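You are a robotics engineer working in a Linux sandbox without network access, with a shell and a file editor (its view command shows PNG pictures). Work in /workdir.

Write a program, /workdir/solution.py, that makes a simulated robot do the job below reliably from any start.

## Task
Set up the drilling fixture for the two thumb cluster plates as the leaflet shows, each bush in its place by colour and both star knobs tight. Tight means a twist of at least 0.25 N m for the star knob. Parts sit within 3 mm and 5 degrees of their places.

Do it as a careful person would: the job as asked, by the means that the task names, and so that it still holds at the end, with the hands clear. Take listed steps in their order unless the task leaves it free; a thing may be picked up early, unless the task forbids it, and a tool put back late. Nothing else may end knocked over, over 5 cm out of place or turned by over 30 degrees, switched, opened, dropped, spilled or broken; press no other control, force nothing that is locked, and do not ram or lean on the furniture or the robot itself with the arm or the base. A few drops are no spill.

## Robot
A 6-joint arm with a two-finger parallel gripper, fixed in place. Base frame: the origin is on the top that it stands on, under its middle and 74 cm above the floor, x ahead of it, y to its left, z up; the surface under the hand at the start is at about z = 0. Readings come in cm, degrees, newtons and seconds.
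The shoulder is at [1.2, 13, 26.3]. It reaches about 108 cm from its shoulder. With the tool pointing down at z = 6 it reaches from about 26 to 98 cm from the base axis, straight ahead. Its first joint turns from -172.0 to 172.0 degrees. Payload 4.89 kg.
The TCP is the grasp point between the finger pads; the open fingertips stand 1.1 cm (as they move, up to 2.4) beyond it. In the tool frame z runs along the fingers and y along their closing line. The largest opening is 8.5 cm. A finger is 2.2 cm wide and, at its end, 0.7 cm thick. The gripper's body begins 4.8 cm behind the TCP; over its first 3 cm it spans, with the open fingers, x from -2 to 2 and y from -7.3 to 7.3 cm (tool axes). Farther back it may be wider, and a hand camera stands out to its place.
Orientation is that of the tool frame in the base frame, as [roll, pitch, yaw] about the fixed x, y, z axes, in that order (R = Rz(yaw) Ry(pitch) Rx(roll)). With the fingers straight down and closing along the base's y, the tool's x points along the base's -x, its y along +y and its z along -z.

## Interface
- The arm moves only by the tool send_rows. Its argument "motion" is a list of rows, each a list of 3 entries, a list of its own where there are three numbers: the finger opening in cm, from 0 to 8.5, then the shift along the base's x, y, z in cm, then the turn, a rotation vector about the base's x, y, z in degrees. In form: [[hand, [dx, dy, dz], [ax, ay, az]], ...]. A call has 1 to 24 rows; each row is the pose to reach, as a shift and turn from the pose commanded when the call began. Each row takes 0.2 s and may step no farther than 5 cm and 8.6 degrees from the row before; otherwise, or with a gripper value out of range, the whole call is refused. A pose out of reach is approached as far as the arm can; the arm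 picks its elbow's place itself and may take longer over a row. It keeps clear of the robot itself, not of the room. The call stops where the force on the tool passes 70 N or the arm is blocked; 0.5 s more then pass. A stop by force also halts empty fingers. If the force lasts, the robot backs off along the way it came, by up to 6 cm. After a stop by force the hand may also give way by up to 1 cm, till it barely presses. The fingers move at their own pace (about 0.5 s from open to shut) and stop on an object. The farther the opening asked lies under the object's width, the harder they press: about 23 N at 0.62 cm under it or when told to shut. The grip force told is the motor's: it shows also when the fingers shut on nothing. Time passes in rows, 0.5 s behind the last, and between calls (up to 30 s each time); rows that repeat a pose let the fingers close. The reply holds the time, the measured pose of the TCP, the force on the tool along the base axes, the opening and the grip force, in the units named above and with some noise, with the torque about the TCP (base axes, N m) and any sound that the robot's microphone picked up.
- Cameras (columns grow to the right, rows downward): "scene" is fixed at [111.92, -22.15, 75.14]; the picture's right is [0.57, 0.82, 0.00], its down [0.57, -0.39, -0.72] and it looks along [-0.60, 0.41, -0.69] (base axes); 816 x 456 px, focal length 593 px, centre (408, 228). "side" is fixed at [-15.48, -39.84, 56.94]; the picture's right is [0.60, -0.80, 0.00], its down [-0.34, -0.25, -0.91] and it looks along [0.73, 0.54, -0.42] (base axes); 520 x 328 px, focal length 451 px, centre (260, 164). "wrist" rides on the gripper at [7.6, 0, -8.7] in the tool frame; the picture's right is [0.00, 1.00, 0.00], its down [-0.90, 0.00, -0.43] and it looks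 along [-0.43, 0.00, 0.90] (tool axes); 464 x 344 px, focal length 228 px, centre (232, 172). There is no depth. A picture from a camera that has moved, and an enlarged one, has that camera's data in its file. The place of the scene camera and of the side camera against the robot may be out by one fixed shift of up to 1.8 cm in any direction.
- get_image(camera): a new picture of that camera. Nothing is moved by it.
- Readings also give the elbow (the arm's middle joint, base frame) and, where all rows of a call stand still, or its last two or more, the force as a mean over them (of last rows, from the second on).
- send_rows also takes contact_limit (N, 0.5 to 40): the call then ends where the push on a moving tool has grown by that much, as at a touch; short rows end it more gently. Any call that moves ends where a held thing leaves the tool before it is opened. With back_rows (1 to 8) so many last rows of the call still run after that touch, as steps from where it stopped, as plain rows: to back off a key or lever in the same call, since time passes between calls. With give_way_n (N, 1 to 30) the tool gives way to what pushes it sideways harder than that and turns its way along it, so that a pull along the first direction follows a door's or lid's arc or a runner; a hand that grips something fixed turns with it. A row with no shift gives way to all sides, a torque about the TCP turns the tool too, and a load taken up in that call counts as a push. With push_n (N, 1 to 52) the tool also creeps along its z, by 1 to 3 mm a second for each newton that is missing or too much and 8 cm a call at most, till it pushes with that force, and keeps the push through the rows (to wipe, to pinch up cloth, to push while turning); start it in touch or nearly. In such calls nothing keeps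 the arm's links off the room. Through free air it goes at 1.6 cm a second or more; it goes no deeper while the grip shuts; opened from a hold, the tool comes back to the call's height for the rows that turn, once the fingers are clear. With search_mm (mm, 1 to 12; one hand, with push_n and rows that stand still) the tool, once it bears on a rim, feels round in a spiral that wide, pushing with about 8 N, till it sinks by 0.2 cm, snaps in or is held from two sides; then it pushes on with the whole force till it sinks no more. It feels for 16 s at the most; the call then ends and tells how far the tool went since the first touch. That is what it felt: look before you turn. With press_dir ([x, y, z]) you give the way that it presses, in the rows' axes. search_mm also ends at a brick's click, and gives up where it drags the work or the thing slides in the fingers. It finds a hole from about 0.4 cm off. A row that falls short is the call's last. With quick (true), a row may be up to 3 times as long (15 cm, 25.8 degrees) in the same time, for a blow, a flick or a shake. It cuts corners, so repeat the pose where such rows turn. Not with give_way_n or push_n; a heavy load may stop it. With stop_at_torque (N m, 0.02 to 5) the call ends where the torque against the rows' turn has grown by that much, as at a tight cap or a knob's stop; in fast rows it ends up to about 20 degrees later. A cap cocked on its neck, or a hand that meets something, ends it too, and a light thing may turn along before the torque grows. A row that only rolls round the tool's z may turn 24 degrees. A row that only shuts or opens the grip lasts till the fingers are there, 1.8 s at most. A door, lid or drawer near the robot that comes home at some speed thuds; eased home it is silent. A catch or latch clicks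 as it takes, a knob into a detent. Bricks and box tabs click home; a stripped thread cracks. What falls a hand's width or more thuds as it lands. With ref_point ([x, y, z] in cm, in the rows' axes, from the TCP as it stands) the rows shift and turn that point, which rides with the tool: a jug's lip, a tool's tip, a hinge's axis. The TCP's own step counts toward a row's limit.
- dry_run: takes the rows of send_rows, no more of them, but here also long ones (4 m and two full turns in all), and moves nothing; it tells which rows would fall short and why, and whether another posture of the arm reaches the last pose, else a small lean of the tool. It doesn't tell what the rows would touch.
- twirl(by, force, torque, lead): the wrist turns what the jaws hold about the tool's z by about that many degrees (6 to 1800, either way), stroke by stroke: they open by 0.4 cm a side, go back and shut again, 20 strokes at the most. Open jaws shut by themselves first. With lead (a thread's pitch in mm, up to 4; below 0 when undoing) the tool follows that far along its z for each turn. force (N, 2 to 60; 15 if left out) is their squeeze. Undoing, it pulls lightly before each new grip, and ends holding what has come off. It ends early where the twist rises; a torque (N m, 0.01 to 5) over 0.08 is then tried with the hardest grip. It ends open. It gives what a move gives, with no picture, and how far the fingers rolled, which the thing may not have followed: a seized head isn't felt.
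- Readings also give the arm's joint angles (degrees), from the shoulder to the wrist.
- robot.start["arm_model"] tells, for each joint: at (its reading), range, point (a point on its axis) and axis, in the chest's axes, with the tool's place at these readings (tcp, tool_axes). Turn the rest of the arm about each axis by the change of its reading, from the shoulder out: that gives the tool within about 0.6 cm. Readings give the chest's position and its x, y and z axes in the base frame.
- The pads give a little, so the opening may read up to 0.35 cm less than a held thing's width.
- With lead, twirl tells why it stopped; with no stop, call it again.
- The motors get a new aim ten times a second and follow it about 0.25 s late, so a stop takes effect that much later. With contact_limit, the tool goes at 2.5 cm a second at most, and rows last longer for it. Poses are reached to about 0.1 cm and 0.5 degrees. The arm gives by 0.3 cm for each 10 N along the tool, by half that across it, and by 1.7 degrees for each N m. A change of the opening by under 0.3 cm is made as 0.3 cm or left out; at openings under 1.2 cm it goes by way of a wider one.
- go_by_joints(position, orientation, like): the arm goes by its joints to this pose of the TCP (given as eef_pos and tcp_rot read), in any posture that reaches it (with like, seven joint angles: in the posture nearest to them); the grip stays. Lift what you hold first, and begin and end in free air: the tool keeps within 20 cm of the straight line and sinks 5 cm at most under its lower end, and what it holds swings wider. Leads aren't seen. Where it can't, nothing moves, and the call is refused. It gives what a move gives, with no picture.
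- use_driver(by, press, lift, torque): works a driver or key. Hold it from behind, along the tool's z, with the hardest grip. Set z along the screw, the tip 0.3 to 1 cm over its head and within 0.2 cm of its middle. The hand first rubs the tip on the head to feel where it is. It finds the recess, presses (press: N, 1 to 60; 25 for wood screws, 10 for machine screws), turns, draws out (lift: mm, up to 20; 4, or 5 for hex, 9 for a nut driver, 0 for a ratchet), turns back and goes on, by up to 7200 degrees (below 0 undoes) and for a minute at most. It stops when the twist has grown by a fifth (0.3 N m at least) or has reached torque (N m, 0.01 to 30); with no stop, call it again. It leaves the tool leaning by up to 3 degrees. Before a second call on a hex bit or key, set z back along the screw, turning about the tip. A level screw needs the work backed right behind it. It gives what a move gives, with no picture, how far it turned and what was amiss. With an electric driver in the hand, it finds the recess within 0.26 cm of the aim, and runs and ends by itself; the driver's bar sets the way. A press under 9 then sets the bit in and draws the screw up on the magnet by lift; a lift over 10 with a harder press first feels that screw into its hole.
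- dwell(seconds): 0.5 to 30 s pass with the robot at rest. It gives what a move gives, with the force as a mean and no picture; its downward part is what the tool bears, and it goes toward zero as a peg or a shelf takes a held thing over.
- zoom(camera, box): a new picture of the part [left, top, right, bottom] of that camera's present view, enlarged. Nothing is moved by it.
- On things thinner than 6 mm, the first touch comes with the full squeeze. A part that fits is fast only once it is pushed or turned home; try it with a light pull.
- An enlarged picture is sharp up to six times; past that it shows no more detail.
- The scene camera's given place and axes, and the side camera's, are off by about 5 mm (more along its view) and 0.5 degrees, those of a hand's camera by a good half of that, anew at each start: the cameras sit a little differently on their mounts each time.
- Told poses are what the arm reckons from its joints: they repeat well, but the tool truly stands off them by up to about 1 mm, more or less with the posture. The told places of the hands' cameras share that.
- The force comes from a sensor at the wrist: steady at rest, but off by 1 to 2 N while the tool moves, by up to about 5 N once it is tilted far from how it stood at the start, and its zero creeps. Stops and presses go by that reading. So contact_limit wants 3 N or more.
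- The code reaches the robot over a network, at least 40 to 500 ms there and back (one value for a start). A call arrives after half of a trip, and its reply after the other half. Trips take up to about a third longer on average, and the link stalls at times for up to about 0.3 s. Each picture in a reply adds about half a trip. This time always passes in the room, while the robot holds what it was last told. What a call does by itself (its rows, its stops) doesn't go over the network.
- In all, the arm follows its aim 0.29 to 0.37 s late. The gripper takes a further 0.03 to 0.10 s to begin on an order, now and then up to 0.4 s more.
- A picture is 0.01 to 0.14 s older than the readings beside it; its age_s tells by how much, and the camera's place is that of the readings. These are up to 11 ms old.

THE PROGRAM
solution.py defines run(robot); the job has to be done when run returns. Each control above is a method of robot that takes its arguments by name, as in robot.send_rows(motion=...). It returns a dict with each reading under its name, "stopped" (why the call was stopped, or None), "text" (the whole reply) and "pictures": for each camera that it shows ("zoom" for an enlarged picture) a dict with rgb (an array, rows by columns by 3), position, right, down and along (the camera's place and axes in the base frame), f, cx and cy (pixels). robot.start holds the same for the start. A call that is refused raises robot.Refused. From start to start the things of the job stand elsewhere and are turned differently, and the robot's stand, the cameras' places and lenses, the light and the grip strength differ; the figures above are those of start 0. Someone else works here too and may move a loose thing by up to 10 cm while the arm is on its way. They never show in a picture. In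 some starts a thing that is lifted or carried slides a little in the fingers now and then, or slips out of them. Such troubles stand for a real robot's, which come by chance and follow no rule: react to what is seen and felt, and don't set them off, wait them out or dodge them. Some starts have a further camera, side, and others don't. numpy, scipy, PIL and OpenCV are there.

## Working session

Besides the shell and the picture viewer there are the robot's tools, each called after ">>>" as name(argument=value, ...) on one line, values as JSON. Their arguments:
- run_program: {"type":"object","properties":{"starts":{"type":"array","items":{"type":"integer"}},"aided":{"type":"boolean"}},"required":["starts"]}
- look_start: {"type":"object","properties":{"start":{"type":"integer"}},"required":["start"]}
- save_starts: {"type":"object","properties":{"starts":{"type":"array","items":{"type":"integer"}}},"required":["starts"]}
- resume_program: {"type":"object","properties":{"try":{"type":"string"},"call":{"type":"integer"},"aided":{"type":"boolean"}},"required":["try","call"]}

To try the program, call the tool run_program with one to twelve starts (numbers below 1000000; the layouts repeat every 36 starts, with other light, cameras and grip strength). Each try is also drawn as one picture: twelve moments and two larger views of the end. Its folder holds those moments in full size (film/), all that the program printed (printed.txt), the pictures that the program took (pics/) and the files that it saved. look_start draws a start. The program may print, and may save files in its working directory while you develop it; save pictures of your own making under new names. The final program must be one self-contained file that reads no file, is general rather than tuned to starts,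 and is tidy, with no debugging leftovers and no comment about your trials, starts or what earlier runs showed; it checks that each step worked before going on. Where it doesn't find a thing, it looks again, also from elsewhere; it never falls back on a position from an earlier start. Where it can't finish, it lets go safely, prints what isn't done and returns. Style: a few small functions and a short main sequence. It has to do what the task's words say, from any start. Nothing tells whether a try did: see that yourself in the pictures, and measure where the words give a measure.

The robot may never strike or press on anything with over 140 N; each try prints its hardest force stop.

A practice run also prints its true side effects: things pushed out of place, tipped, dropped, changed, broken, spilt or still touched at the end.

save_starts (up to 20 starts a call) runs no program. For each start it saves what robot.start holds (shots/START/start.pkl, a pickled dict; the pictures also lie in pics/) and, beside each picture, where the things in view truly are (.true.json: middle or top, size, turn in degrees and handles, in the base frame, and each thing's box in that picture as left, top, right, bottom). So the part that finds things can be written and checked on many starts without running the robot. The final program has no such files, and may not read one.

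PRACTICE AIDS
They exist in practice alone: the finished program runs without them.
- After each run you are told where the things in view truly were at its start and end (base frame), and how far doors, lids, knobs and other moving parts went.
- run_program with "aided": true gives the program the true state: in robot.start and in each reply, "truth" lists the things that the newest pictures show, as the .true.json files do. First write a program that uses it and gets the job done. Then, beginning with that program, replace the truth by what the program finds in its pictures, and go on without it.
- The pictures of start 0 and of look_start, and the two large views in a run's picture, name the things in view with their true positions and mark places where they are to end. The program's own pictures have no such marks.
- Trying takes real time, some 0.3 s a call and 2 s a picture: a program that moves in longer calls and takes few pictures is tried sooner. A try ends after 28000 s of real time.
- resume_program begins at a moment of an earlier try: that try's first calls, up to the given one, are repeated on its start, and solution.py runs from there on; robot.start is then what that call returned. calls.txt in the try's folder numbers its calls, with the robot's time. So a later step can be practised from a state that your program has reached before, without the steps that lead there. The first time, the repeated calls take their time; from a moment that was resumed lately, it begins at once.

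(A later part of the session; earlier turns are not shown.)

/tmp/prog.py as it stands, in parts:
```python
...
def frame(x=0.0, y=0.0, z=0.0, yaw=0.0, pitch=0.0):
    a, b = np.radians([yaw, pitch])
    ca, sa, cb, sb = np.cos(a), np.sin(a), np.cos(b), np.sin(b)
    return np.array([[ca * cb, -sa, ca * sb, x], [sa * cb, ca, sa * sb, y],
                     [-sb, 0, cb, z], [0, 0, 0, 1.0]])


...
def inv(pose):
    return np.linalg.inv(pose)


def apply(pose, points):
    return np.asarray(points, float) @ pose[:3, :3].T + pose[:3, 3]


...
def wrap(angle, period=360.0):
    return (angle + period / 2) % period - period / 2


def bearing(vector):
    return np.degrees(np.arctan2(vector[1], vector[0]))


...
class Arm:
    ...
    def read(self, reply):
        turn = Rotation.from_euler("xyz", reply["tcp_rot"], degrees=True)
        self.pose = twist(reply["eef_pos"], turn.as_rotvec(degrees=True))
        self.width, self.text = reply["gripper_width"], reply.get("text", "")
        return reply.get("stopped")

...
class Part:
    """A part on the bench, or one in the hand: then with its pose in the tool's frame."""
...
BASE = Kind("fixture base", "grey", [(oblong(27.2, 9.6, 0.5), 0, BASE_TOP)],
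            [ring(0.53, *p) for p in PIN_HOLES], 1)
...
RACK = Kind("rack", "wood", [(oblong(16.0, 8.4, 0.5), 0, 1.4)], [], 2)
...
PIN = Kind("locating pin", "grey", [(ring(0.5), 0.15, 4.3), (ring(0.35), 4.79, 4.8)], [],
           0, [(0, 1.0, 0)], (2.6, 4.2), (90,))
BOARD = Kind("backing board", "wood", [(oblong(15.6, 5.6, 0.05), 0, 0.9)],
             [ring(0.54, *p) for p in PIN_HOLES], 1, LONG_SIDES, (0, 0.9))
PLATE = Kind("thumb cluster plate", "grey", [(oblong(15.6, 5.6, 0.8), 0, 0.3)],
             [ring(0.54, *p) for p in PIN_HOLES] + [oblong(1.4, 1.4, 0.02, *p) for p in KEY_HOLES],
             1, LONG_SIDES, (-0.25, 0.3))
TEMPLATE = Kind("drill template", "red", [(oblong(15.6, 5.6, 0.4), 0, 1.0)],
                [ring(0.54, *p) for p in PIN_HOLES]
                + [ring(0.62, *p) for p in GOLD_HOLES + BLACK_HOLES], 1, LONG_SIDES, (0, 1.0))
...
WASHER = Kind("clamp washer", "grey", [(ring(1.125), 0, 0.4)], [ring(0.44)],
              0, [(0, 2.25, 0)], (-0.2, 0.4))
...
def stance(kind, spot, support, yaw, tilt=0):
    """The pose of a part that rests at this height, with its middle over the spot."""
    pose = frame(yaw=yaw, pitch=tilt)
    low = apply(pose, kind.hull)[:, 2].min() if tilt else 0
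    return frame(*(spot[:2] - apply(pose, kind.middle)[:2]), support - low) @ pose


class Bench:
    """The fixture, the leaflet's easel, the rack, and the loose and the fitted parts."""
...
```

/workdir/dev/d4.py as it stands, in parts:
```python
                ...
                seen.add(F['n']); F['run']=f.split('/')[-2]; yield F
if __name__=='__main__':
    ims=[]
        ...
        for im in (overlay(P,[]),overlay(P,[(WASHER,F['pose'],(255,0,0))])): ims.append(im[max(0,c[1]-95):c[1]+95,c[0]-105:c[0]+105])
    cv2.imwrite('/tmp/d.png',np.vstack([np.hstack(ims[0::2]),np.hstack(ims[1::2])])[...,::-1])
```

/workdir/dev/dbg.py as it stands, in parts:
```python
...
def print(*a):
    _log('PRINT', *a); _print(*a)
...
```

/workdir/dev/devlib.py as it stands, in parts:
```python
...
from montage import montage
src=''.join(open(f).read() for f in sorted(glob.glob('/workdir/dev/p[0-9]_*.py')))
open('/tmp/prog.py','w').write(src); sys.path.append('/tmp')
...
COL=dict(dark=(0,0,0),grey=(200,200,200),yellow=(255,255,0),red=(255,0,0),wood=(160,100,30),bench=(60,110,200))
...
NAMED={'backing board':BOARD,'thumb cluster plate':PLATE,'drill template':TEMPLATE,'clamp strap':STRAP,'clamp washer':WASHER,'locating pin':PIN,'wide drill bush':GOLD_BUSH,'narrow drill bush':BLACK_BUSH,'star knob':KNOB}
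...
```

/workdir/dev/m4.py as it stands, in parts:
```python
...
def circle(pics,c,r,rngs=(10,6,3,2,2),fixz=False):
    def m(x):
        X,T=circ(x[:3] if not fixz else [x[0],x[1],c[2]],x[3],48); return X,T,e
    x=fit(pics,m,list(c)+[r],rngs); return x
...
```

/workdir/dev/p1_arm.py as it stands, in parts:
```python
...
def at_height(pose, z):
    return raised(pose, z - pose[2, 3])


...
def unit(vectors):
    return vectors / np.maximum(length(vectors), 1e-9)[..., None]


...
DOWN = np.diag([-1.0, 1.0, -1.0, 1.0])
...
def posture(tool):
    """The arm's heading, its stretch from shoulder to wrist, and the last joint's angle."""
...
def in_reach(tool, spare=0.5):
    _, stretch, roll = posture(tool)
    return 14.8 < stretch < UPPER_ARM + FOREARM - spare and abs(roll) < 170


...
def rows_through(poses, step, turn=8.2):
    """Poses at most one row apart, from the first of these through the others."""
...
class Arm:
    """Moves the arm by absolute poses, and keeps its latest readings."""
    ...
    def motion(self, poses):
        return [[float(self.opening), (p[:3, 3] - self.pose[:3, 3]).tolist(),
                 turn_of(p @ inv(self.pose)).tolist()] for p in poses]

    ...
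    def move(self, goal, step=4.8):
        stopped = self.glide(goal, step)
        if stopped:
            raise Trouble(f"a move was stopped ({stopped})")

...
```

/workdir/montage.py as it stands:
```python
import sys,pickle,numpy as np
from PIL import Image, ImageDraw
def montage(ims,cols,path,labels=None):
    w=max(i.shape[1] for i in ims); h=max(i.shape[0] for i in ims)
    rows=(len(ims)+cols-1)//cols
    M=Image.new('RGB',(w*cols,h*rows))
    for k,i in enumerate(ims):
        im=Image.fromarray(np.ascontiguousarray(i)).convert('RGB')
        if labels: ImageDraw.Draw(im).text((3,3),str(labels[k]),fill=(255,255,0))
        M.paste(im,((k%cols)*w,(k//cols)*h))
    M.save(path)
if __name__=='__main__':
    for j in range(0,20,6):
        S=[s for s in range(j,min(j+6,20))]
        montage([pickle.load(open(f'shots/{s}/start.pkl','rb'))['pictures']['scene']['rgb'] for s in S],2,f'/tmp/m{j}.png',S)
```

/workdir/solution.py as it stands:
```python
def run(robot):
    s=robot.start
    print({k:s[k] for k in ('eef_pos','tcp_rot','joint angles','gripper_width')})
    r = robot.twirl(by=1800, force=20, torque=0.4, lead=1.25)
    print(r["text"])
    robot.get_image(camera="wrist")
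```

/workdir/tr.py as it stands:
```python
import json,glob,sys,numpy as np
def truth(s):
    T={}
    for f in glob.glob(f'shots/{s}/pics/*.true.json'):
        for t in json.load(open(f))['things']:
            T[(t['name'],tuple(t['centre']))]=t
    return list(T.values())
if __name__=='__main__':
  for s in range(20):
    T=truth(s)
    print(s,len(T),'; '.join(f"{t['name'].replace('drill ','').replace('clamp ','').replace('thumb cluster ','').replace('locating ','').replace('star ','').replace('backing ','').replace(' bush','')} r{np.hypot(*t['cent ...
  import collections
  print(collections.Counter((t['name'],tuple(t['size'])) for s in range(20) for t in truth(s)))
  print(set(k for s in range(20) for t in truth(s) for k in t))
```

```bash
cd /workdir; python3 tr.py | cut -c1-420 | head -22; tail -30 runs/013_start0/log.txt | cut -c1-230
```

```text
0 16 board r56 z0.5; strap r48 z0.5; strap r70 z0.5; washer r82 z2.2; washer r86 z2.2; template r73 z0.5; pin r75 z3.0; pin r78 z3.0; narrow r68 z1.0; narrow r87 z1.0; knob r85 z1.3; knob r93 z1.3; plate r26 z1.6; plate r29 z1.6; wide r69 z1.0; wide r81 z1.0
1 16 board r57 z0.5; strap r84 z0.5; strap r73 z0.5; washer r86 z2.2; washer r90 z2.2; template r51 z0.5; pin r79 z3.0; pin r82 z3.0; narrow r67 z1.0; narrow r87 z1.0; knob r90 z1.3; knob r96 z1.3; plate r33 z1.6; plate r37 z1.6; wide r64 z1.0; wide r79 z1.0
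2 16 board r48 z0.5; strap r77 z0.5; strap r77 z0.5; washer r74 z2.2; washer r77 z2.2; template r64 z0.5; pin r66 z3.0; pin r70 z3.0; narrow r66 z1.0; narrow r77 z1.0; knob r85 z1.3; knob r86 z1.3; plate r29 z1.6; plate r36 z1.6; wide r69 z1.6; wide r67 z1.0
3 16 board r59 z0.5; strap r65 z0.5; strap r88 z0.5; washer r88 z2.2; washer r92 z2.2; template r75 z0.5; pin r81 z3.0; pin r84 z3.0; narrow r75 z1.0; narrow r78 z1.0; knob r96 z1.3; knob r89 z1.3; plate r32 z1.6; plate r34 z1.6; wide r63 z1.0; wide r73 z1.0
4 16 board r38 z0.5; strap r57 z0.5; strap r99 z0.5; washer r85 z2.2; washer r89 z2.2; template r75 z0.5; pin r77 z3.0; pin r81 z3.0; narrow r74 z1.0; narrow r78 z1.0; knob r89 z1.3; knob r88 z1.3; plate r37 z1.6; plate r43 z1.6; wide r63 z1.0; wide r69 z1.0
5 16 board r60 z0.5; strap r91 z0.5; strap r65 z0.5; washer r92 z2.2; washer r96 z2.2; template r76 z0.5; pin r84 z3.0; pin r88 z3.0; narrow r76 z1.0; narrow r98 z1.0; knob r91 z1.3; knob r101 z1.3; plate r36 z1.6; plate r38 z1.6; wide r88 z1.6; wide r92 z1.6
6 16 board r61 z0.5; strap r63 z0.5; strap r64 z0.5; washer r93 z2.2; washer r97 z2.2; template r84 z0.5; pin r85 z3.0; pin r89 z3.0; narrow r88 z1.0; narrow r83 z1.0; knob r100 z1.3; knob r105 z1.3; plate r34 z1.6; plate r40 z1.6; wide r73 z1.0; wide r91 z1.0
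7 16 board r57 z0.5; strap r87 z0.5; strap r51 z0.5; washer r87 z2.2; washer r90 z2.2; template r75 z0.5; pin r79 z3.0; pin r83 z3.0; narrow r59 z1.0; narrow r94 z1.0; knob r93 z1.3; knob r99 z1.3; plate r33 z1.6; plate r39 z1.6; wide r66 z1.0; wide r75 z1.0
8 16 board r47 z0.5; strap r90 z0.5; strap r97 z0.5; washer r85 z2.2; washer r89 z2.2; template r82 z0.5; pin r78 z3.0; pin r81 z3.0; narrow r78 z1.0; narrow r88 z1.6; knob r94 z1.3; knob r95 z1.3; plate r30 z1.6; plate r28 z1.6; wide r67 z1.0; wide r76 z1.0
9 16 board r54 z0.5; strap r52 z0.5; strap r84 z0.5; washer r79 z2.2; washer r83 z2.2; template r70 z0.5; pin r71 z3.0; pin r75 z3.0; narrow r58 z1.0; narrow r82 z1.0; knob r88 z1.3; knob r93 z1.3; plate r26 z1.6; plate r35 z1.6; wide r64 z1.0; wide r75 z1.0
10 16 board r46 z0.5; strap r53 z0.5; strap r87 z0.5; washer r83 z2.2; washer r87 z2.2; template r71 z0.5; pin r76 z3.0; pin r80 z3.0; narrow r78 z1.0; narrow r88 z1.0; knob r83 z1.3; knob r96 z1.3; plate r30 z1.6; plate r39 z1.6; wide r74 z1.0; wide r84 z1.0
11 16 board r59 z0.5; strap r84 z0.5; strap r93 z0.5; washer r88 z2.2; washer r92 z2.2; template r52 z0.5; pin r81 z3.0; pin r84 z3.0; narrow r85 z1.0; narrow r82 z1.0; knob r98 z1.3; knob r90 z1.3; plate r35 z1.6; plate r39 z1.6; wide r87 z1.0; wide r87 z1.6
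12 16 board r48 z0.5; strap r75 z0.5; strap r84 z0.5; washer r70 z2.2; washer r73 z2.2; template r60 z0.5; pin r63 z3.0; pin r66 z3.0; narrow r46 z1.0; narrow r64 z1.0; knob r81 z1.3; knob r83 z1.3; plate r23 z1.6; plate r32 z1.6; wide r56 z1.0; wide r68 z1.0
13 16 board r52 z0.5; strap r57 z0.5; strap r87 z0.5; washer r79 z2.2; washer r83 z2.2; template r68 z0.5; pin r71 z3.0; pin r75 z3.0; narrow r50 z1.0; narrow r68 z1.0; knob r81 z1.3; knob r95 z1.3; plate r33 z1.6; plate r42 z1.6; wide r74 z1.6; wide r74 z1.0
14 16 board r51 z0.5; strap r98 z0.5; strap r65 z0.5; washer r85 z2.2; washer r89 z2.2; template r79 z0.5; pin r78 z3.0; pin r81 z3.0; narrow r74 z1.0; narrow r92 z0.9 TILT63 [2.0, 2.0, 1.9]; knob r93 z1.3; knob r91 z1.3; plate r34 z1.6; plate r40 z1.6; wide r67 z1.0; wide r77 z1.0
15 16 board r50 z0.5; strap r69 z0.5; strap r85 z0.5; washer r85 z2.2; washer r89 z2.2; template r56 z0.5; pin r78 z3.0; pin r81 z3.0; narrow r64 z1.0; narrow r82 z1.0; knob r91 z1.3; knob r93 z1.3; plate r29 z1.6; plate r35 z1.6; wide r62 z1.0; wide r73 z1.0
16 16 board r61 z0.5; strap r102 z0.5; strap r57 z0.5; washer r88 z2.2; washer r92 z2.2; template r79 z0.5; pin r81 z3.0; pin r84 z3.0; narrow r69 z1.0; narrow r88 z1.0; knob r97 z1.3; knob r91 z1.3; plate r31 z1.6; plate r39 z1.6; wide r71 z1.0; wide r78 z1.0
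17 16 board r51 z0.5; strap r66 z0.5; strap r94 z0.5; washer r91 z2.2; washer r95 z2.2; template r72 z0.5; pin r84 z3.0; pin r87 z3.0; narrow r66 z1.0; narrow r98 z0.9 TILT63 [2.0, 2.0, 1.9]; knob r102 z1.3; knob r99 z1.3; plate r33 z1.6; plate r41 z1.6; wide r75 z1.0; wide r91 z1.0
18 16 board r50 z0.5; strap r90 z0.5; strap r94 z0.5; washer r86 z2.2; washer r90 z2.2; template r70 z0.5; pin r78 z3.0; pin r82 z3.0; narrow r69 z1.0; narrow r73 z1.0; knob r95 z1.3; knob r88 z1.3; plate r34 z1.6; plate r40 z1.6; wide r64 z1.0; wide r85 z1.6
19 16 board r54 z0.5; strap r64 z0.5; strap r93 z0.5; washer r88 z2.2; washer r92 z2.2; template r77 z0.5; pin r80 z3.0; pin r84 z3.0; narrow r84 z1.6; narrow r98 z1.0; knob r99 z1.3; knob r101 z1.3; plate r36 z1.6; plate r36 z1.6; wide r88 z1.0; wide r88 z1.6
Counter({('thumb cluster plate', (15.6, 5.6, 0.3)): 40, ('wide drill bush', (2.0, 2.0, 1.9)): 40, ('narrow drill bush', (2.0, 2.0, 1.9)): 40, ('locating pin', (1.0, 1.0, 4.8)): 40, ('clamp strap', (6.4, 2.2, 1.0)): 40, ('clamp washer', (2.3, 2.3, 0.4)): 40, ('star knob', (3.9, 3.8, 2.6)): 40, ('backing board', (15.6, 5.6, 0.9)): 20, ('drill template', (15.6, 5.6, 1.0)): 20})
{'name', 'size', 'box', 'foot_top_z', 'yaw', 'centre', 'tilt'}
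 245.5 c200    near [('thumb cluster plate', [-27.5, -6.3, 1.4])]
 245.5 c201    plan thumb cluster plate [-27.46  -6.29   1.4 ] tilt 0 cpu 0.0 dry 0 cost 3.8 lean 18 hold 0.87 drop 0.75 tool [0.52 0.   1.62] take 0.0/6.80 leave 1.7/6.80
 249.7 c204      fit pick thumb cluster plate share 0.72 d [-0.02 -0.02  0.  ] rot [ 0.    0.   -0.17]
 252.4 c206      lower missing -0.04 w 6.84
 255.9 c208  PRINT Trying again: no clear way.
 270.3 c225  stock 13 [('drill template', [16.3, 11.1, -0.0]), ('thumb cluster plate', [-27.7, -6.2, 1.4]), ('star knob', [25.5, 20.5, -0.0]), ('star knob', [29.5, 28.8, -0.0]), ('clamp strap', [-2.2, -10.3, -0.0]), ('clamp strap'
 280.4 c229    near [('thumb cluster plate', [-27.7, -6.2, 1.4])]
 280.4 c230    plan thumb cluster plate [-27.72  -6.18   1.4 ] tilt 0 cpu 0.1 dry 0 cost 3.8 lean 18 hold 0.87 drop 0.75 tool [0.52 0.   1.62] take 0.0/6.80 leave 1.7/6.80
 284.7 c233      fit pick thumb cluster plate share 0.76 d [0.01 0.   0.  ] rot [ 0.   0.  -0.1]
 287.5 c235      lower missing 0.02 w 6.84
 291.0 c237  PRINT Trying again: no clear way.
 305.3 c254  stock 13 [('drill template', [16.3, 11.1, -0.0]), ('thumb cluster plate', [-27.8, -6.1, 1.4]), ('star knob', [25.5, 20.5, -0.0]), ('star knob', [29.5, 28.8, 0.0]), ('clamp strap', [-2.2, -10.3, -0.0]), ('clamp strap',
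 315.9 c258    near [('thumb cluster plate', [-27.8, -6.1, 1.4])]
 315.9 c259    plan thumb cluster plate [-27.82  -6.14   1.4 ] tilt 0 cpu 0.1 dry 0 cost 3.8 lean 18 hold 0.87 drop 0.75 tool [0.52 0.   1.62] take 0.0/6.80 leave 1.7/6.80
 320.2 c262      fit pick thumb cluster plate share 0.71 d [0.01 0.   0.  ] rot [ 0.    0.   -0.09]
 323.0 c264      lower missing 0.00 w 6.84
 326.5 c266  PRINT Trying again: no clear way.
 340.8 c283  stock 14 [('drill template', [16.3, 11.1, -0.0]), ('thumb cluster plate', [-27.8, -6.1, 1.4]), ('star knob', [25.5, 20.5, -0.0]), ('star knob', [29.5, 28.8, -0.0]), ('clamp strap', [-2.2, -10.3, -0.0]), ('clamp strap'
 350.1 c287    near [('thumb cluster plate', [-27.9, -6.1, 1.4])]
 350.1 c288    plan thumb cluster plate [-27.87  -6.1    1.4 ] tilt 0 cpu 0.0 dry 0 cost 3.8 lean 18 hold 0.87 drop 0.75 tool [0.52 0.   1.62] take 0.0/6.80 leave 1.7/6.80
 354.1 c291      fit pick thumb cluster plate share 0.73 d [0.03 0.05 0.  ] rot [ 0.    0.   -0.09]
 357.0 c293      lower missing -0.01 w 6.84
 359.9 c295  PRINT Trying again: no clear way.
 374.2 c312  stock 13 [('drill template', [16.3, 11.1, -0.0]), ('thumb cluster plate', [-27.9, -6.0, 1.4]), ('star knob', [25.4, 20.5, 0.0]), ('star knob', [29.5, 28.8, -0.0]), ('clamp strap', [-2.2, -10.3, -0.0]), ('clamp strap',
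 382.9 c316    near [('thumb cluster plate', [-27.9, -6.0, 1.4])]
 382.9 c317    plan thumb cluster plate [-27.91  -5.97   1.4 ] tilt 0 cpu 0.0 dry 0 cost 3.8 lean 18 hold 0.87 drop 0.75 tool [0.52 0.   1.62] take 0.0/6.80 leave 1.7/6.80
 387.0 c320      fit pick thumb cluster plate share 0.71 d [0.02 0.01 0.  ] rot [ 0.    0.   -0.16]
 390.4 c322      lower missing 0.03 w 6.84
 393.3 c324  PRINT Trying again: no clear way.
 396.6 c326  PRINT Stopped: the thumb cluster plate could not be fitted. Not fitted: thumb cluster plate, drill template, gold bush, gold bush, black bush, black bush, clamp strap, clamp strap, clamp washer, clamp washer, star kno
```

```bash
cd /workdir/dev; cat > lay.py <<'EOF'
"""Truth-based benches for offline planning."""
from devlib import *
import os,re
os.chdir('/workdir'); from tr import truth; os.chdir('/workdir/dev')
def _truth(s):
    os.chdir('/workdir'); T=truth(s); os.chdir('/workdir/dev'); return T
def fixture_of(s):
    for f in sorted(glob.glob(f'/workdir/runs/0*_start{s}/log.txt'))[::-1]:
        t=open(f).read(); m=re.search(r' cal \[\s*(\S+)\s+(\S+)\s+\S+\s*\] (\S+)',t); e=re.findall(r'easel \[\s*(\S+)\s+(\S+)',t)
        if m and len(e)>1: return frame(float(m[1]),float(m[2]),0,float(m[3])),(float(e[1][0]),float(e[1][1]))
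    E=pickle.load(open('cal.pkl','rb'))
    if str(s) in E: return E[str(s)][0],None
    return None,None
def pose_of(t):
    kind=NAMED[t['name']]
    return kind,stance(kind,np.array(t['centre'],float),t['foot_top_z'][0],t['yaw'],t['tilt'])
def layout(s):
    T=_truth(s); F,e=fixture_of(s)
    parts=[Part(*pose_of(t)) for t in T]
    on=np.array([p.middle for p in parts if p.kind in (PIN,WASHER)]); yaw=[t['yaw'] for t in T if t['name']=='locating pin'][0]
    if F is None:
        F={18:frame(52,-25.8,0,-45),19:frame(59.9,18.5,0,0)}[s]
    B=Bench(type('C',(),{})(),F); B.loose=parts
    B.easel=F@frame(*(e or (0,19.5)))
    B.rack=frame(*on.mean(0)[:2],0,yaw)@frame(0,-2.2)
    return B
if __name__=='__main__':
    ims=[]
    for s in range(20):
        B=layout(s); im=np.full((330,330,3),255,np.uint8); F=B.fixture
        def px(p): q=apply(inv(F),p); return np.c_[(q[:,0]+60)*3,(50-q[:,1])*3].astype(np.int32)
        def poly(p,c): cv2.polylines(im,[px(p)],True,c,1)
        poly(np.array([(-10.5,-21.5,0),(15.5,-21.5,0),(15.5,13.2,0),(-10.5,13.2,0)]),(0,0,0))
        cv2.circle(im,tuple(px(np.array([[6,0,0]]))[0].tolist()),3,(0,0,0))
        for k,P in [(BASE,F),(RACK,B.rack)]+[(p.kind,p.pose) for p in B.loose]:
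            poly(apply(P,np.c_[k.outline,0*k.outline[:,0]]),COL.get(k.colour,(200,150,0)) if k.colour!='grey' else (120,120,120))
        poly(apply(B.easel,[(-21,0,0),(21,0,0)]),(0,150,0))
        cv2.putText(im,f'{s} {F[0,3]:.0f},{F[1,3]:.0f},{bearing(F[:,0]):.0f}',(2,12),0,0.45,(0,0,0)); ims.append(im[:260])
        print(s,F[:2,3].round(1),round(bearing(F[:,0])),'rack',apply(inv(F),B.rack[:3,3])[:2].round(1),'plates',[(apply(inv(F),p.middle)[:2].round(1).tolist(),round(wrap(bearing((inv(F)@p.pose)[:,0])))) for p in B.loose if p.kind is PLATE],[round(wrap(bearing((inv(F)@p.pose)[:,0]))) for p in B.loose if p.kind in(BOARD,TEMPLATE)])
    cv2.imwrite('/tmp/d.png',np.vstack([np.hstack(ims[i:i+5]) for i in range(0,20,5)])[...,::-1])
EOF
python3 lay.py
```

```text
0 [49.8 18.6] 0 rack [27.9 -0.4] plates [([-27.2, -6.5], 16), ([-29.9, 2.3], 18)] [2, 177]
1 [ 51.9 -25.7] -45 rack [26.9 -0.3] plates [([-28.7, 1.8], 16), ([-31.4, 10.6], 18)] [4, -5]
2 [ 18.4 -45. ] -90 rack [23.6  0.4] plates [([-25.8, 3.1], 6), ([-27.1, 12.3], 9)] [8, 4]
3 [55.  23.6] 0 rack [27.6  0.2] plates [([-27.9, -7.0], 26), ([-32.2, 1.1], 28)] [9, 13]
4 [ 52.  -25.8] -45 rack [25.2  0. ] plates [([-26.1, 5.1], 2), ([-26.5, 14.2], 4)] [-154, -5]
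5 [59.9 18.5] 0 rack [28.7 -4.7] plates [([-26.3, -5.7], 17), ([-29.2, 3.1], 19)] [168, -16]
6 [59.9 28.5] 0 rack [26. -1.] plates [([-30.6, -10.5], 3), ([-31.2, -1.3], 5)] [-5, 6]
7 [54.8 23.5] 0 rack [26.2 -1. ] plates [([-28.0, -4.5], -5), ([-27.3, 4.7], -3)] [15, -17]
8 [ 52.  -25.8] -45 rack [26.1 -1. ] plates [([-26.0, -10.0], 38), ([-31.8, -2.9], 40)] [155, -164]
9 [ 52.  -11.7] -45 rack [26. -1.] plates [([-32.9, -6.0], -31), ([-28.4, 2.1], -29)] [-5, 4]
10 [50.1 28.5] 0 rack [25.9 -1. ] plates [([-29.5, -6.1], -13), ([-27.6, 2.9], -11)] [-140, -4]
11 [ 59.1 -18.6] -45 rack [26.  -1.1] plates [([-27.7, -7.3], 11), ([-29.7, 1.8], 13)] [1, -54]
12 [ 28.5 -35. ] -90 rack [26. -1.] plates [([-27.1, -7.3], -14), ([-24.9, 1.6], -12)] [0, -8]
13 [ 52.  -11.6] -45 rack [26.  -1.1] plates [([-30.4, 1.1], -12), ([-28.7, 10.1], -10)] [159, -5]
14 [55.1 18.5] 0 rack [25.9 -1. ] plates [([-27.6, 2.1], 7), ([-28.9, 11.2], 9)] [-14, -15]
15 [ 52.  -25.8] -45 rack [25.9 -1. ] plates [([-30.2, -2.8], -1), ([-30.2, 6.5], 1)] [171, 171]
16 [ 59.1 -18.8] -45 rack [26.  -1.1] plates [([-30.0, -10.6], -34), ([-24.9, -3.0], -32)] [3, -16]
17 [59.9 23.5] 1 rack [26.  -1.4] plates [([-30.9, -7.3], -25), ([-27.2, 1.1], -23)] [0, -3]
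18 [ 52.  -25.8] -45 rack [26.5 -0.8] plates [([-25.2, -1.5], -6), ([-24.4, 7.7], -4)] [-163, -11]
19 [59.9 18.5] 0 rack [24.6 -1.9] plates [([-24.7, -12.1], 16), ([-27.4, -3.3], 18)] [-6, -7]
```

View /tmp/d.png

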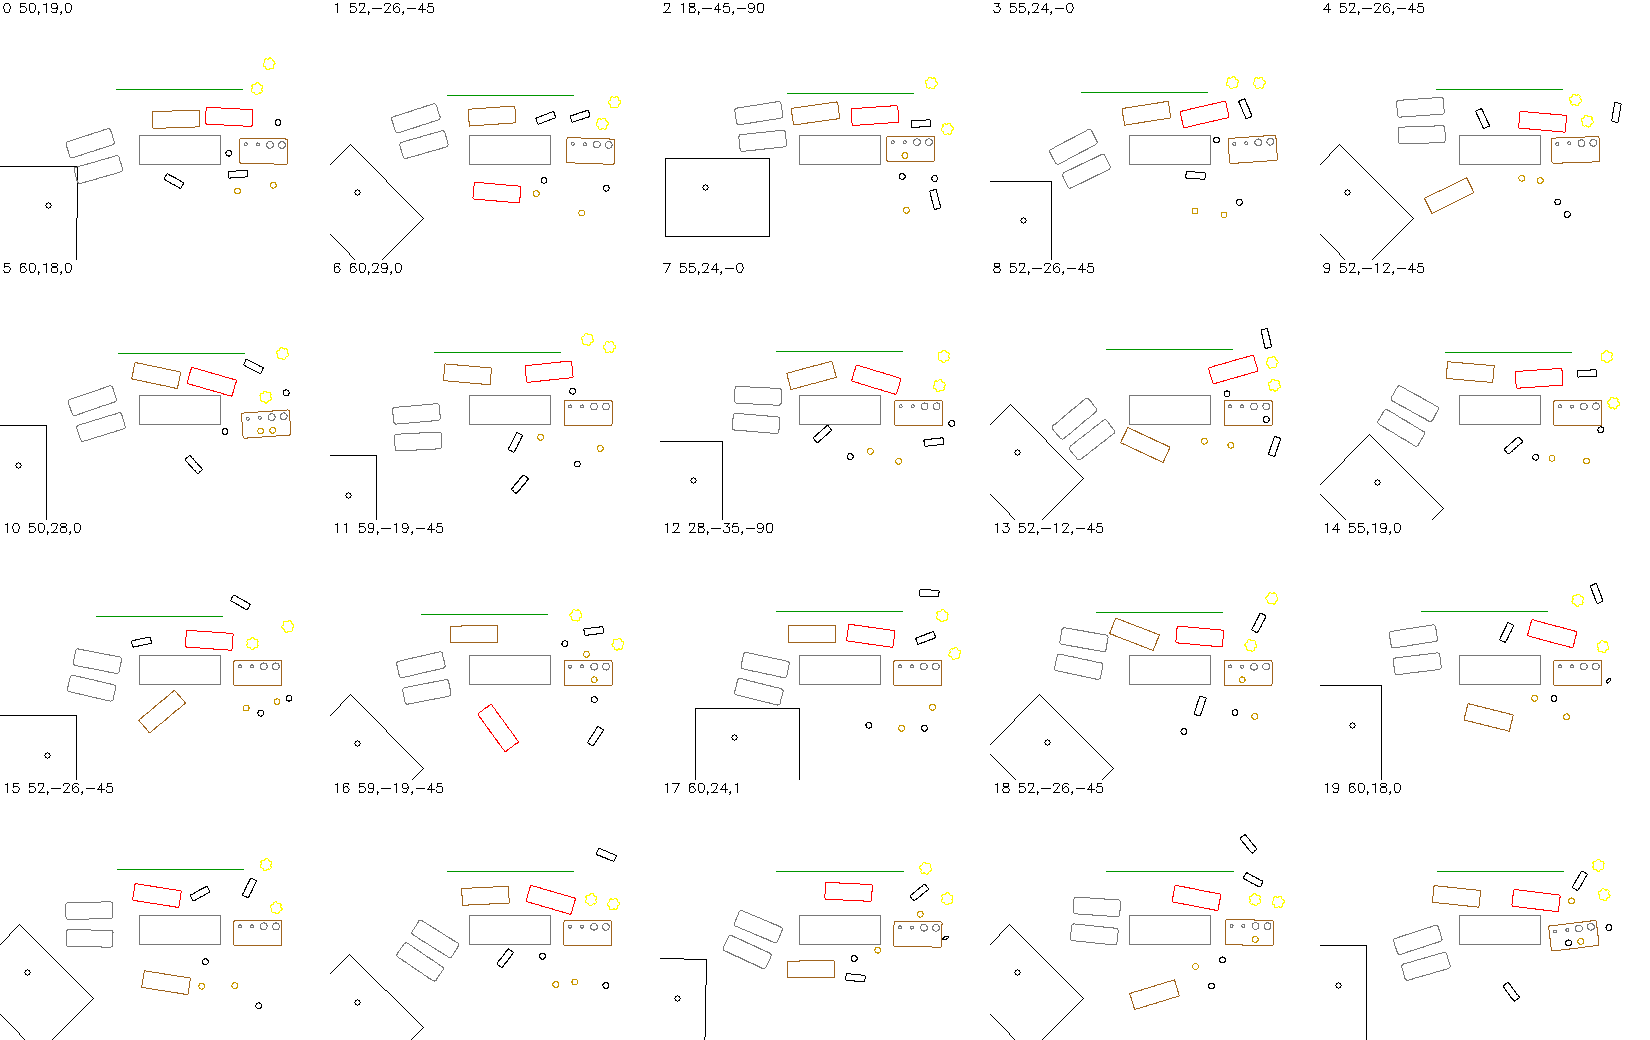

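```bash
cd /workdir; for r in 014_start9 015_start9; do echo == $r; tail -32 runs/$r/solution.py; cat runs/$r/printed.txt | cut -c1-330 | head -50; done; grep -n -m1 -B8 -A6 "out of reach" runs/013_start9/log.txt | cut -c1-330
```

```text
== 014_start9
def run(robot):
    print(robot.start["text"])
    r=robot.send_rows(motion=[[0,[0,0,0],[0,0,0]]]*3)
    for d in ([0,0,2],[0,0,4],[0,0,6],[0,0,9],[0,0,15],[3,0,4],[3,-3,4],[0,-4,4],[0,4,4],[6,0,6],[-2,0,0],[-4,0,0]):
        print(d, robot.dry_run(motion=[[0,d,[0,0,0]]])["text"])
time_s: 184.2
eef_pos: [23.9, 10.34, 2.86]
tcp_rot: [-179.7, -36.0, -75.9]
wrist_force: [0.0, 0.1, -0.5]
wrist_torque: [-0.05, 0.05, -0.04]
gripper_width: 6.85
gripper_force: 0.0
joint angles: [30.8, 30.0, 0.0, 159.4, 178.0, 124.4, -69.9]
elbow: [23.9, 11.53, 63.11]
joints allow a turn about the tool's z of: [70.0, -100.0]
chest position: [-0.02, 0.0, 26.28]
chest axes: [[1.0, 0.0, 0.0], [0.0, 1.0, 0.0], [0.0, 0.0, 1.0]]
[0, 0, 2] would fall short: row 1 (row 1: the arm would meet the robot's body; short by 1.8 cm and 0.0 degrees; another posture of the arm reaches the last pose)
[0, 0, 4] would fall short: row 1 (row 1: the arm would meet the robot's body; short by 3.8 cm and 0.0 degrees; another posture of the arm reaches the last pose)
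[0, 0, 6] would fall short: row 1 (row 1: the arm would meet the robot's body; short by 5.8 cm and 0.0 degrees; another posture of the arm reaches the last pose)
[0, 0, 9] would fall short: row 1 (row 1: the arm would meet the robot's body; short by 8.7 cm and 0.0 degrees; another posture of the arm reaches the last pose)
[0, 0, 15] would fall short: row 1 (row 1: the arm would meet the robot's body; short by 14.8 cm and 0.0 degrees; another posture of the arm reaches the last pose)
[3, 0, 4] every row is in reach
[3, -3, 4] would fall short: row 1 (row 1: the arm would meet the robot's body; short by 5.8 cm and 0.0 degrees; no clear posture reaches the last pose from here; it does with the tool turned by [3.0, -12.0, 9.0] degrees about the base axes)
[0, -4, 4] would fall short: row 1 (row 1: the arm would meet the robot's body; short by 5.7 cm and 0.0 degrees; another posture of the arm reaches the last pose)
[0, 4, 4] every row is in reach
[6, 0, 6] every row is in reach
[-2, 0, 0] would fall short: row 1 (row 1: the arm would meet the robot's body; short by 2.0 cm and 0.0 degrees; no clear posture reaches the last pose from here; it does with the tool turned by [-12.0, 6.0, -6.0] degrees about the base axes)
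[-4, 0, 0] would fall short: row 1 (row 1: the arm would meet the robot's body; short by 4.0 cm and 0.0 degrees; no clear posture reaches the last pose from here; it does with the tool turned by [-29.0, -7.0, 0.0] degrees about the base axes)
== 015_start9
import re, numpy as np
def probe(robot,w):
    out=[]
    for d in ([0,0,12],[-6,0,0],[0,-12,0],[0,12,0],[1,0,12],[2,0,12],[3,0,12],[0,2,12],[0,4,12],[0,6,12],[-3,12,0],[-6,12,0],[-9,12,0],[0,0,-6],[-6,0,-6],[2,-12,0],[4,-12,0]):
        t=robot.dry_run(motion=[[w,d,[0,0,0]]])["text"]
        m=re.search(r'row 1: (.*?); short by ([\d.]+)',t)
        out.append(f"{d}:"+('ok' if not m else '%s %s'%(m.group(1)[-4:],(np.array(d)*(1-float(m.group(2))/np.linalg.norm(d))).round(1).tolist())))
    print(' | '.join(out))
def run(robot):
    probe(robot,6.8); probe(robot,0)
    r=robot.send_rows(motion=[[0,[0,0,0],[0,0,0]]]*3)
    probe(robot,0); probe(robot,6.8)
[0, 0, 12]:body [0.0, 0.0, 0.2] | [-6, 0, 0]:body [-0.0, 0.0, 0.0] | [0, -12, 0]:body [0.0, -0.0, 0.0] | [0, 12, 0]:ok | [1, 0, 12]:ok | [2, 0, 12]:ok | [3, 0, 12]:ok | [0, 2, 12]:ok | [0, 4, 12]:ok | [0, 6, 12]:ok | [-3, 12, 0]:ok | [-6, 12, 0]:ok | [-9, 12, 0]:ok | [0, 0, -6]:body [0.0, 0.0, -4.6] | [-6, 0, -6]:body [0.0, -0.0
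[0, 0, 12]:body [0.0, 0.0, 0.2] | [-6, 0, 0]:body [-0.0, 0.0, 0.0] | [0, -12, 0]:body [0.0, -0.0, 0.0] | [0, 12, 0]:ok | [1, 0, 12]:ok | [2, 0, 12]:ok | [3, 0, 12]:ok | [0, 2, 12]:ok | [0, 4, 12]:ok | [0, 6, 12]:ok | [-3, 12, 0]:ok | [-6, 12, 0]:ok | [-9, 12, 0]:ok | [0, 0, -6]:body [0.0, 0.0, -4.6] | [-6, 0, -6]:body [0.0, -0.0
[0, 0, 12]:body [0.0, 0.0, 0.2] | [-6, 0, 0]:body [-0.0, 0.0, 0.0] | [0, -12, 0]:body [0.0, -0.0, 0.0] | [0, 12, 0]:ok | [1, 0, 12]:ok | [2, 0, 12]:ok | [3, 0, 12]:ok | [0, 2, 12]:ok | [0, 4, 12]:ok | [0, 6, 12]:ok | [-3, 12, 0]:ok | [-6, 12, 0]:ok | [-9, 12, 0]:ok | [0, 0, -6]:body [0.0, 0.0, -4.6] | [-6, 0, -6]:body [0.0, -0.0
[0, 0, 12]:body [0.0, 0.0, 0.2] | [-6, 0, 0]:body [-0.0, 0.0, 0.0] | [0, -12, 0]:body [0.0, -0.0, 0.0] | [0, 12, 0]:ok | [1, 0, 12]:ok | [2, 0, 12]:ok | [3, 0, 12]:ok | [0, 2, 12]:ok | [0, 4, 12]:ok | [0, 6, 12]:ok | [-3, 12, 0]:ok | [-6, 12, 0]:ok | [-9, 12, 0]:ok | [0, 0, -6]:body [0.0, 0.0, -4.6] | [-6, 0, -6]:body [0.0, -0.0
55- 166.5 c122      lower missing 0.00 w 5.61
56- 169.4 c125      fit is_fitted thumb cluster plate share 0.93 d [ 0.06 -0.    0.  ] rot [0.   0.   0.03]
57- 169.4 c125  DONE thumb cluster plate
58- 174.4 c129    near [('thumb cluster plate', [-32.9, -5.9, 1.4])]
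59- 174.4 c132    plan thumb cluster plate [-32.92  -5.91   1.4 ] tilt 0 cpu 0.1 dry 2 cost 10.1 lean 36 hold 0.64 drop 0.91 tool [-3.06  0.    1.48] take 1.9/6.80 leave 2.5/6.80
60- 181.2 c135      fit pick thumb cluster plate share 0.97 d [0.04 0.01 0.  ] rot [0.   0.   0.05]
61- 184.2 c137      lower missing -0.01 w 6.85
62- 186.7 c139      send_rows {} |  [-35.48  -4.29   3.17] [ 0.4 -0.4 -1.4] w 5.61 []
63: 186.7 c139  PRINT Trying again: a move was stopped (out of reach).
64- 192.9 c143      send_rows {} |  [-35.53  -4.35  24.42] [-0.1 -0.2 -1.1] w 8.53 []
65- 192.9 c143  PRINT Trying again: a move was stopped (out of reach).
66- 195.1 c145      send_rows {} |  [-35.53  -4.33  24.43] [-0.1 -0.1 -1. ] w 8.53 []
67- 195.1 c145  PRINT Stopped: a move was stopped (out of reach). Not fitted: thumb cluster plate, drill template, gold bush, gold bush, black bush, black bush, clamp strap, clamp strap, clamp washer, clamp washer, star knob, star knob.
```

```bash
cd /workdir; cat dev/p1_arm.py > solution.py; cat >> solution.py <<'EOF'
import re
def run(robot):
    arm=Arm(robot)
    arm.move(frame(45,-20,32,-30)@DOWN); arm.move(frame(14,-48,25,-90)@DOWN)
    for yaw in (-180,-150,-120,-90,-60,-30,0,90-360+30):
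        out=[]
        for z in (-14,-11,-8,-6,-4,-2,-1,0,1,2,3,4,5,6,7,8,10,12):
            a=frame(10,-45,z,yaw)@DOWN; b=frame(10,-15,z,yaw)@DOWN
            rows=rows_through([arm.pose,a],60,80)+[b]
            t=robot.dry_run(motion=arm.motion(rows))["text"]
            m=re.search(r'\(row (\d+): (.*?); short by ([\d.]+)',t)
            out.append(f"{z}:"+('ok' if not m else '%s%.1f'%('' if int(m.group(1))==len(rows) and 'body' in m.group(2) else m.group(2)[-9:]+m.group(1)+' ',float(m.group(3))-6.5)))
        print(yaw,' '.join(out))
EOF
```

```text
(no output)
```

>>> run_program(starts=[0], aided=true)

```text
start 0: the program ran to its end; ended at 14 s after 146 calls; force stops 0; side effects: none; picture: runs/017_start0/film.png
truly, at the start (base frame, cm): backing board middle [48.5, 28.8, 0.5], turned 2.0 degrees; thumb cluster plate middle [22.6, 12.0, 1.6], turned 16.0 degrees; thumb cluster plate middle [19.9, 20.8, 1.6], turned 18.0 degrees; drill template middle [66.2, 29.6, 0.5], turned 177.0 degrees; wide drill bush middle [69.0, 4.9, 1.0], turned -164.0 degrees; narrow drill bush middle [66.1, 17.5, 1.0], turned 165.0 degrees; narrow drill bush middle [82.5, 27.7, 1.0], turned 157.0 degrees; wide drill bush middle [80.9, 6.8, 1.0], turned -9.0 degrees; locating pin middle [71.8, 20.5, 3.0], turned -1.0 degrees; clamp strap middle [47.8, 8.2, 0.5], turned 151.0 degrees; clamp washer middle [79.8, 20.3, 2.2], turned -1.0 degrees; locating pin middle [75.8, 20.4, 3.0], turned -1.0 degrees; clamp strap middle [69.2, 10.5, 0.5], turned -176.0 degrees; clamp washer middle [83.8, 20.2, 2.2], turned -1.0 degrees; star knob middle [75.5, 39.0, 1.3], turned 83.0 degrees; star knob middle [79.5, 47.3, 1.3], turned 12.0 degrees
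truly, at the end (base frame, cm): backing board middle [48.5, 28.8, 0.5], turned 2.0 degrees; thumb cluster plate middle [22.6, 12.0, 1.6], turned 16.0 degrees; thumb cluster plate middle [19.9, 20.8, 1.6], turned 18.0 degrees; drill template middle [66.2, 29.6, 0.5], turned 177.0 degrees; wide drill bush middle [69.0, 4.9, 1.0], turned -164.0 degrees; narrow drill bush middle [66.1, 17.5, 1.0], turned 165.0 degrees; narrow drill bush middle [82.5, 27.7, 1.0], turned 157.0 degrees; wide drill bush middle [80.9, 6.8, 1.0], turned -9.0 degrees; locating pin middle [71.8, 20.5, 3.0], turned -1.0 degrees; clamp strap middle [47.8, 8.2, 0.5], turned 151.0 degrees; clamp washer middle [79.8, 20.3, 2.2], turned -1.0 degrees; locating pin middle [75.8, 20.4, 3.0], turned -1.0 degrees; clamp strap middle [69.2, 10.5, 0.5], turned -176.0 degrees; clamp washer middle [83.8, 20.2, 2.2], turned -1.0 degrees; star knob middle [75.5, 39.0, 1.3], turned 83.0 degrees; star knob middle [79.5, 47.3, 1.3], turned 12.0 degrees
-180 -14:19.0 -11:18.5 -8:16.3 -6:12.1 -4:12.4 -2:12.6 -1:12.7 0:12.9 1:13.0 2:13.2 3:13.2 4:13.3 5:13.5 6:13.5 7:13.5 8:13.5 10:5.8 12:3.5
-150 -14:19.0 -11:18.5 -8:16.3 -6:12.1 -4:12.3 -2:12.6 -1:12.7 0:12.9 1:12.9 2:13.0 3:13.2 4:13.2 5:13.3 6:13.3 7:13.3 8:13.3 10:5.4 12:3.5
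-120 -14:19.0 -11:18.5 -8:16.3 -6:11.9 -4:12.3 -2:12.4 -1:12.6 0:12.7 1:12.9 2:13.0 3:13.0 4:13.2 5:13.2 6:13.2 7:13.2 8:13.2 10:4.6 12:3.5
-90 -14:19.0 -11:18.5 -8:16.4 -6:11.9 -4:12.3 -2:12.4 -1:12.6 0:12.7 1:12.9 2:13.0 3:13.0 4:13.2 5:13.2 6:13.2 7:13.2 8:13.0 10:4.6 12:3.6
-60 -14:19.0 -11:18.6 -8:16.4 -6:11.9 -4:12.3 -2:12.6 -1:12.6 0:12.7 1:12.9 2:13.0 3:13.0 4:13.2 5:13.2 6:13.2 7:13.2 8:13.0 10:4.8 12:3.6
-30 -14:19.0 -11:18.6 -8:16.4 -6:12.1 -4:12.3 -2:12.6 -1:12.7 0:12.9 1:12.9 2:13.0 3:13.2 4:13.2 5:13.3 6:13.3 7:13.3 8:13.2 10:5.4 12:3.6
0 -14:19.1 -11:18.6 -8:16.5 -6:12.1 -4:12.4 -2:12.6 -1:12.7 0:12.9 1:13.0 2:13.2 3:13.2 4:13.3 5:13.3 6:13.5 7:13.5 8:13.3 10:5.8 12:3.8
-240 -14:19.0 -11:18.6 -8:16.4 -6:12.3 -4:12.4 -2:12.7 -1:12.9 0:13.0 1:13.2 2:13.3 3:13.3 4:13.5 5:13.5 6:13.6 7:13.6 8:13.6 10:4.6 12:3.6
```

```bash
cd /workdir; cat dev/p1_arm.py > solution.py; cat >> solution.py <<'EOF'
import re
def probe(robot,arm,a,b):
    rows=rows_through([arm.pose,at_height(a,25),a],60,80)+[b]
    t=robot.dry_run(motion=arm.motion(rows))["text"]
    m=re.search(r'\(row (\d+): (.*?); short by ([\d.]+)',t)
    if not m: return 'ok'
    p=b[:3,3]+unit(a[:3,3]-b[:3,3])*float(m.group(3))
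    return ('' if int(m.group(1))==len(rows) and 'body' in m.group(2) else m.group(2)[-6:]+m.group(1))+'%.1f'%(p[0] if a[0,3]!=b[0,3] else p[1])
def run(robot):
    arm=Arm(robot)
    arm.move(frame(45,0,28,-10)@DOWN)
    print(robot.start['arm_model'])
    for yaw,lean in ((0,0),(-90,0),(0,-20),(0,-40),(0,20)):
      for z in ((3,7,9,11) if (yaw,lean)==(0,0) else (3,)):
        print(yaw,lean,z,' '.join(f"{y}:"+probe(robot,arm,frame(42,y,z,yaw,lean)@DOWN,frame(5,y,z,yaw,lean)@DOWN) for y in (-36,-33,-30,-27,-24,-20,-15,-10,-5,0,5,10,13,15,17,19,21,23,25)))
EOF
```

```text
(no output)
```

>>> resume_program(try="017_start0", call=1)

```text
start 0: the program ran to its end; ended at 14 s after 153 calls; force stops 0; side effects: none; picture: runs/018_start0/film.png
truly, at the start (base frame, cm): backing board middle [48.5, 28.8, 0.5], turned 2.0 degrees; thumb cluster plate middle [22.6, 12.0, 1.6], turned 16.0 degrees; thumb cluster plate middle [19.9, 20.8, 1.6], turned 18.0 degrees; drill template middle [66.2, 29.6, 0.5], turned 177.0 degrees; wide drill bush middle [69.0, 4.9, 1.0], turned -164.0 degrees; narrow drill bush middle [66.1, 17.5, 1.0], turned 165.0 degrees; narrow drill bush middle [82.5, 27.7, 1.0], turned 157.0 degrees; wide drill bush middle [80.9, 6.8, 1.0], turned -9.0 degrees; locating pin middle [71.8, 20.5, 3.0], turned -1.0 degrees; clamp strap middle [47.8, 8.2, 0.5], turned 151.0 degrees; clamp washer middle [79.8, 20.3, 2.2], turned -1.0 degrees; locating pin middle [75.8, 20.4, 3.0], turned -1.0 degrees; clamp strap middle [69.2, 10.5, 0.5], turned -176.0 degrees; clamp washer middle [83.8, 20.2, 2.2], turned -1.0 degrees; star knob middle [75.5, 39.0, 1.3], turned 83.0 degrees; star knob middle [79.5, 47.3, 1.3], turned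 12.0 degrees
truly, at the end (base frame, cm): backing board middle [48.5, 28.8, 0.5], turned 2.0 degrees; thumb cluster plate middle [22.6, 12.0, 1.6], turned 16.0 degrees; thumb cluster plate middle [19.9, 20.8, 1.6], turned 18.0 degrees; drill template middle [66.2, 29.6, 0.5], turned 177.0 degrees; wide drill bush middle [69.0, 4.9, 1.0], turned -164.0 degrees; narrow drill bush middle [66.1, 17.5, 1.0], turned 165.0 degrees; narrow drill bush middle [82.5, 27.7, 1.0], turned 157.0 degrees; wide drill bush middle [80.9, 6.8, 1.0], turned -9.0 degrees; locating pin middle [71.8, 20.5, 3.0], turned -1.0 degrees; clamp strap middle [47.8, 8.2, 0.5], turned 151.0 degrees; clamp washer middle [79.8, 20.3, 2.2], turned -1.0 degrees; locating pin middle [75.8, 20.4, 3.0], turned -1.0 degrees; clamp strap middle [69.2, 10.5, 0.5], turned -176.0 degrees; clamp washer middle [83.8, 20.2, 2.2], turned -1.0 degrees; star knob middle [75.5, 39.0, 1.3], turned 83.0 degrees; star knob middle [79.5, 47.3, 1.3], turned 12.0 degrees
{'at': [20.16, -9.01, 0.0, 116.16, 107.07, 90.02, 20.07], 'range': [[-170.0, 170.0], [-95.0, 112.0], [0.0, 0.0], [2.0, 164.0], [-66.0, 273.0], [-170.0, 170.0], [-175.0, 175.0]], 'point': [[6.0, 0.0, 0.0], [1.24, 12.95, 0.0], [1.24, 12.95, 0.0], [-0.49, -1.64, 41.98], [34.67, 11.27, 30.42], [30.3, 23.19, 30.42], [39.67, 26.63, 20.41]], 'axis': [[0.0, 0.0, 1.0], [-0.3446, 0.9387, 0.0], [0.0, 0.0, 0.0], [-0.3446, 0.9387, 0.0], [0.3446, -0.9387, 0.0], [-0.9387, -0.3446, 0.0013], [-0.0011, -0.0009, -1.0]], 'slides': [False, False, False, False, False, False, False], 'tcp': [39.66, 26.62, 6.2], 'tool_axes': [[-1.0, -0.0015, 0.0011], [-0.0015, 1.0, -0.0009], [-0.0011, -0.0009, -1.0]]}
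0 0 3 -36:9.3 -33:10.5 -30:10.1 -27:16.6 -24:20.9 -20:26.0 -15:30.0 -10:32.5 -5:33.8 0:34.2 5:33.8 10:32.3 13:31.0 15:29.9 17:28.6 19:26.8 21:24.8 23:22.3 25:19.0
0 0 7 -36:9.6 -33:10.2 -30:8.3 -27:16.4 -24:19.2 -20:24.7 -15:28.9 -10:31.4 -5:32.9 0:33.3 5:32.9 10:31.4 13:30.0 15:28.8 17:27.4 19:25.5 21:23.4 23:20.8 25:17.0
0 0 9 -36:9.6 -33:9.8 -30:8.3 -27:16.0 -24:18.0 -20:23.9 -15:28.3 -10:30.9 -5:32.3 0:32.8 5:32.3 10:30.9 13:29.4 15:28.3 17:26.7 19:24.9 21:22.6 23:19.7 25:15.7
0 0 11 -36:9.6 -33:9.5 -30:8.5 -27:ok -24:16.4 -20:22.6 -15:27.3 -10:30.0 -5:31.4 0:32.0 5:31.4 10:30.0 13:28.4 15:27.3 17:25.7 19:23.6 21:21.3 23:18.0 25:12.9
-90 0 3 -36:9.3 -33:10.5 -30:10.2 -27:14.1 -24:20.8 -20:26.0 -15:29.9 -10:32.5 -5:33.8 0:34.3 5:33.9 10:32.5 13:31.2 15:30.0 17:28.7 19:27.0 21:24.9 23:22.5 25:19.3
0 -20 3 -36:17.6 -33:18.9 -30:18.6 -27:22.6 -24:29.6 -20:34.5 -15:38.1 -10:40.4 -5:41.6 0:s body211.9 5:41.1 10:39.5 13:38.1 15:36.8 17:35.5 19:33.8 21:31.7 23:29.1 25:26.0
0 -40 3 -36:24.4 -33:26.1 -30:26.5 -27:29.0 -24:35.5 -20:s body25.5 -15:s body221.7 -10:s body225.8 -5:s body227.1 0:s body15.3 5:s body15.4 10:s body226.7 13:s body224.7 15:s body222.3 17:s body28.2 19:41.1 21:39.1 23:36.8 25:34.2
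0 20 3 -36:ok -33:ok -30:ok -27:15.3 -24:15.3 -20:17.6 -15:21.2 -10:23.7 -5:24.9 0:25.4 5:24.9 10:23.5 13:22.1 15:20.9 17:19.5 19:17.7 21:15.7 23:13.1 25:9.5
```

```bash
cd /workdir; cat dev/p1_arm.py > solution.py; cat >> solution.py <<'EOF'
import re,pickle
def run(robot):
    arm=Arm(robot)
    arm.move(frame(45,0,28,-10)@DOWN)
    rng=np.random.default_rng(0); out=[]
    while len(out)<330:
        side=rng.choice([-1,1]); y=rng.uniform(4,18) if side>0 else rng.uniform(-25,-8)
        z=rng.uniform(2,14); yaw=rng.uniform(-180,180); lean=rng.uniform(10,50)
        b=frame(rng.uniform(14,20),y,z,yaw,lean*rng.choice([-1,1]))@DOWN
        a=frame(14,0)@b
        if not(in_reach(a) and in_reach(frame(3,0)@b) and posture(frame(3,0)@b)[1]>17): continue
        rows=rows_through([arm.pose,at_height(a,25),a],60,80)+[b]
        t=robot.dry_run(motion=arm.motion(rows))["text"]
        m=re.search(r'\(row (\d+): (.*?); short by ([\d.]+)',t)
        out.append((b,None) if not m else (frame(float(m.group(3)))@b,(int(m.group(1))==len(rows),m.group(2))))
    pickle.dump(out,open('probe.pkl','wb'))
EOF
```

```text
(no output)
```

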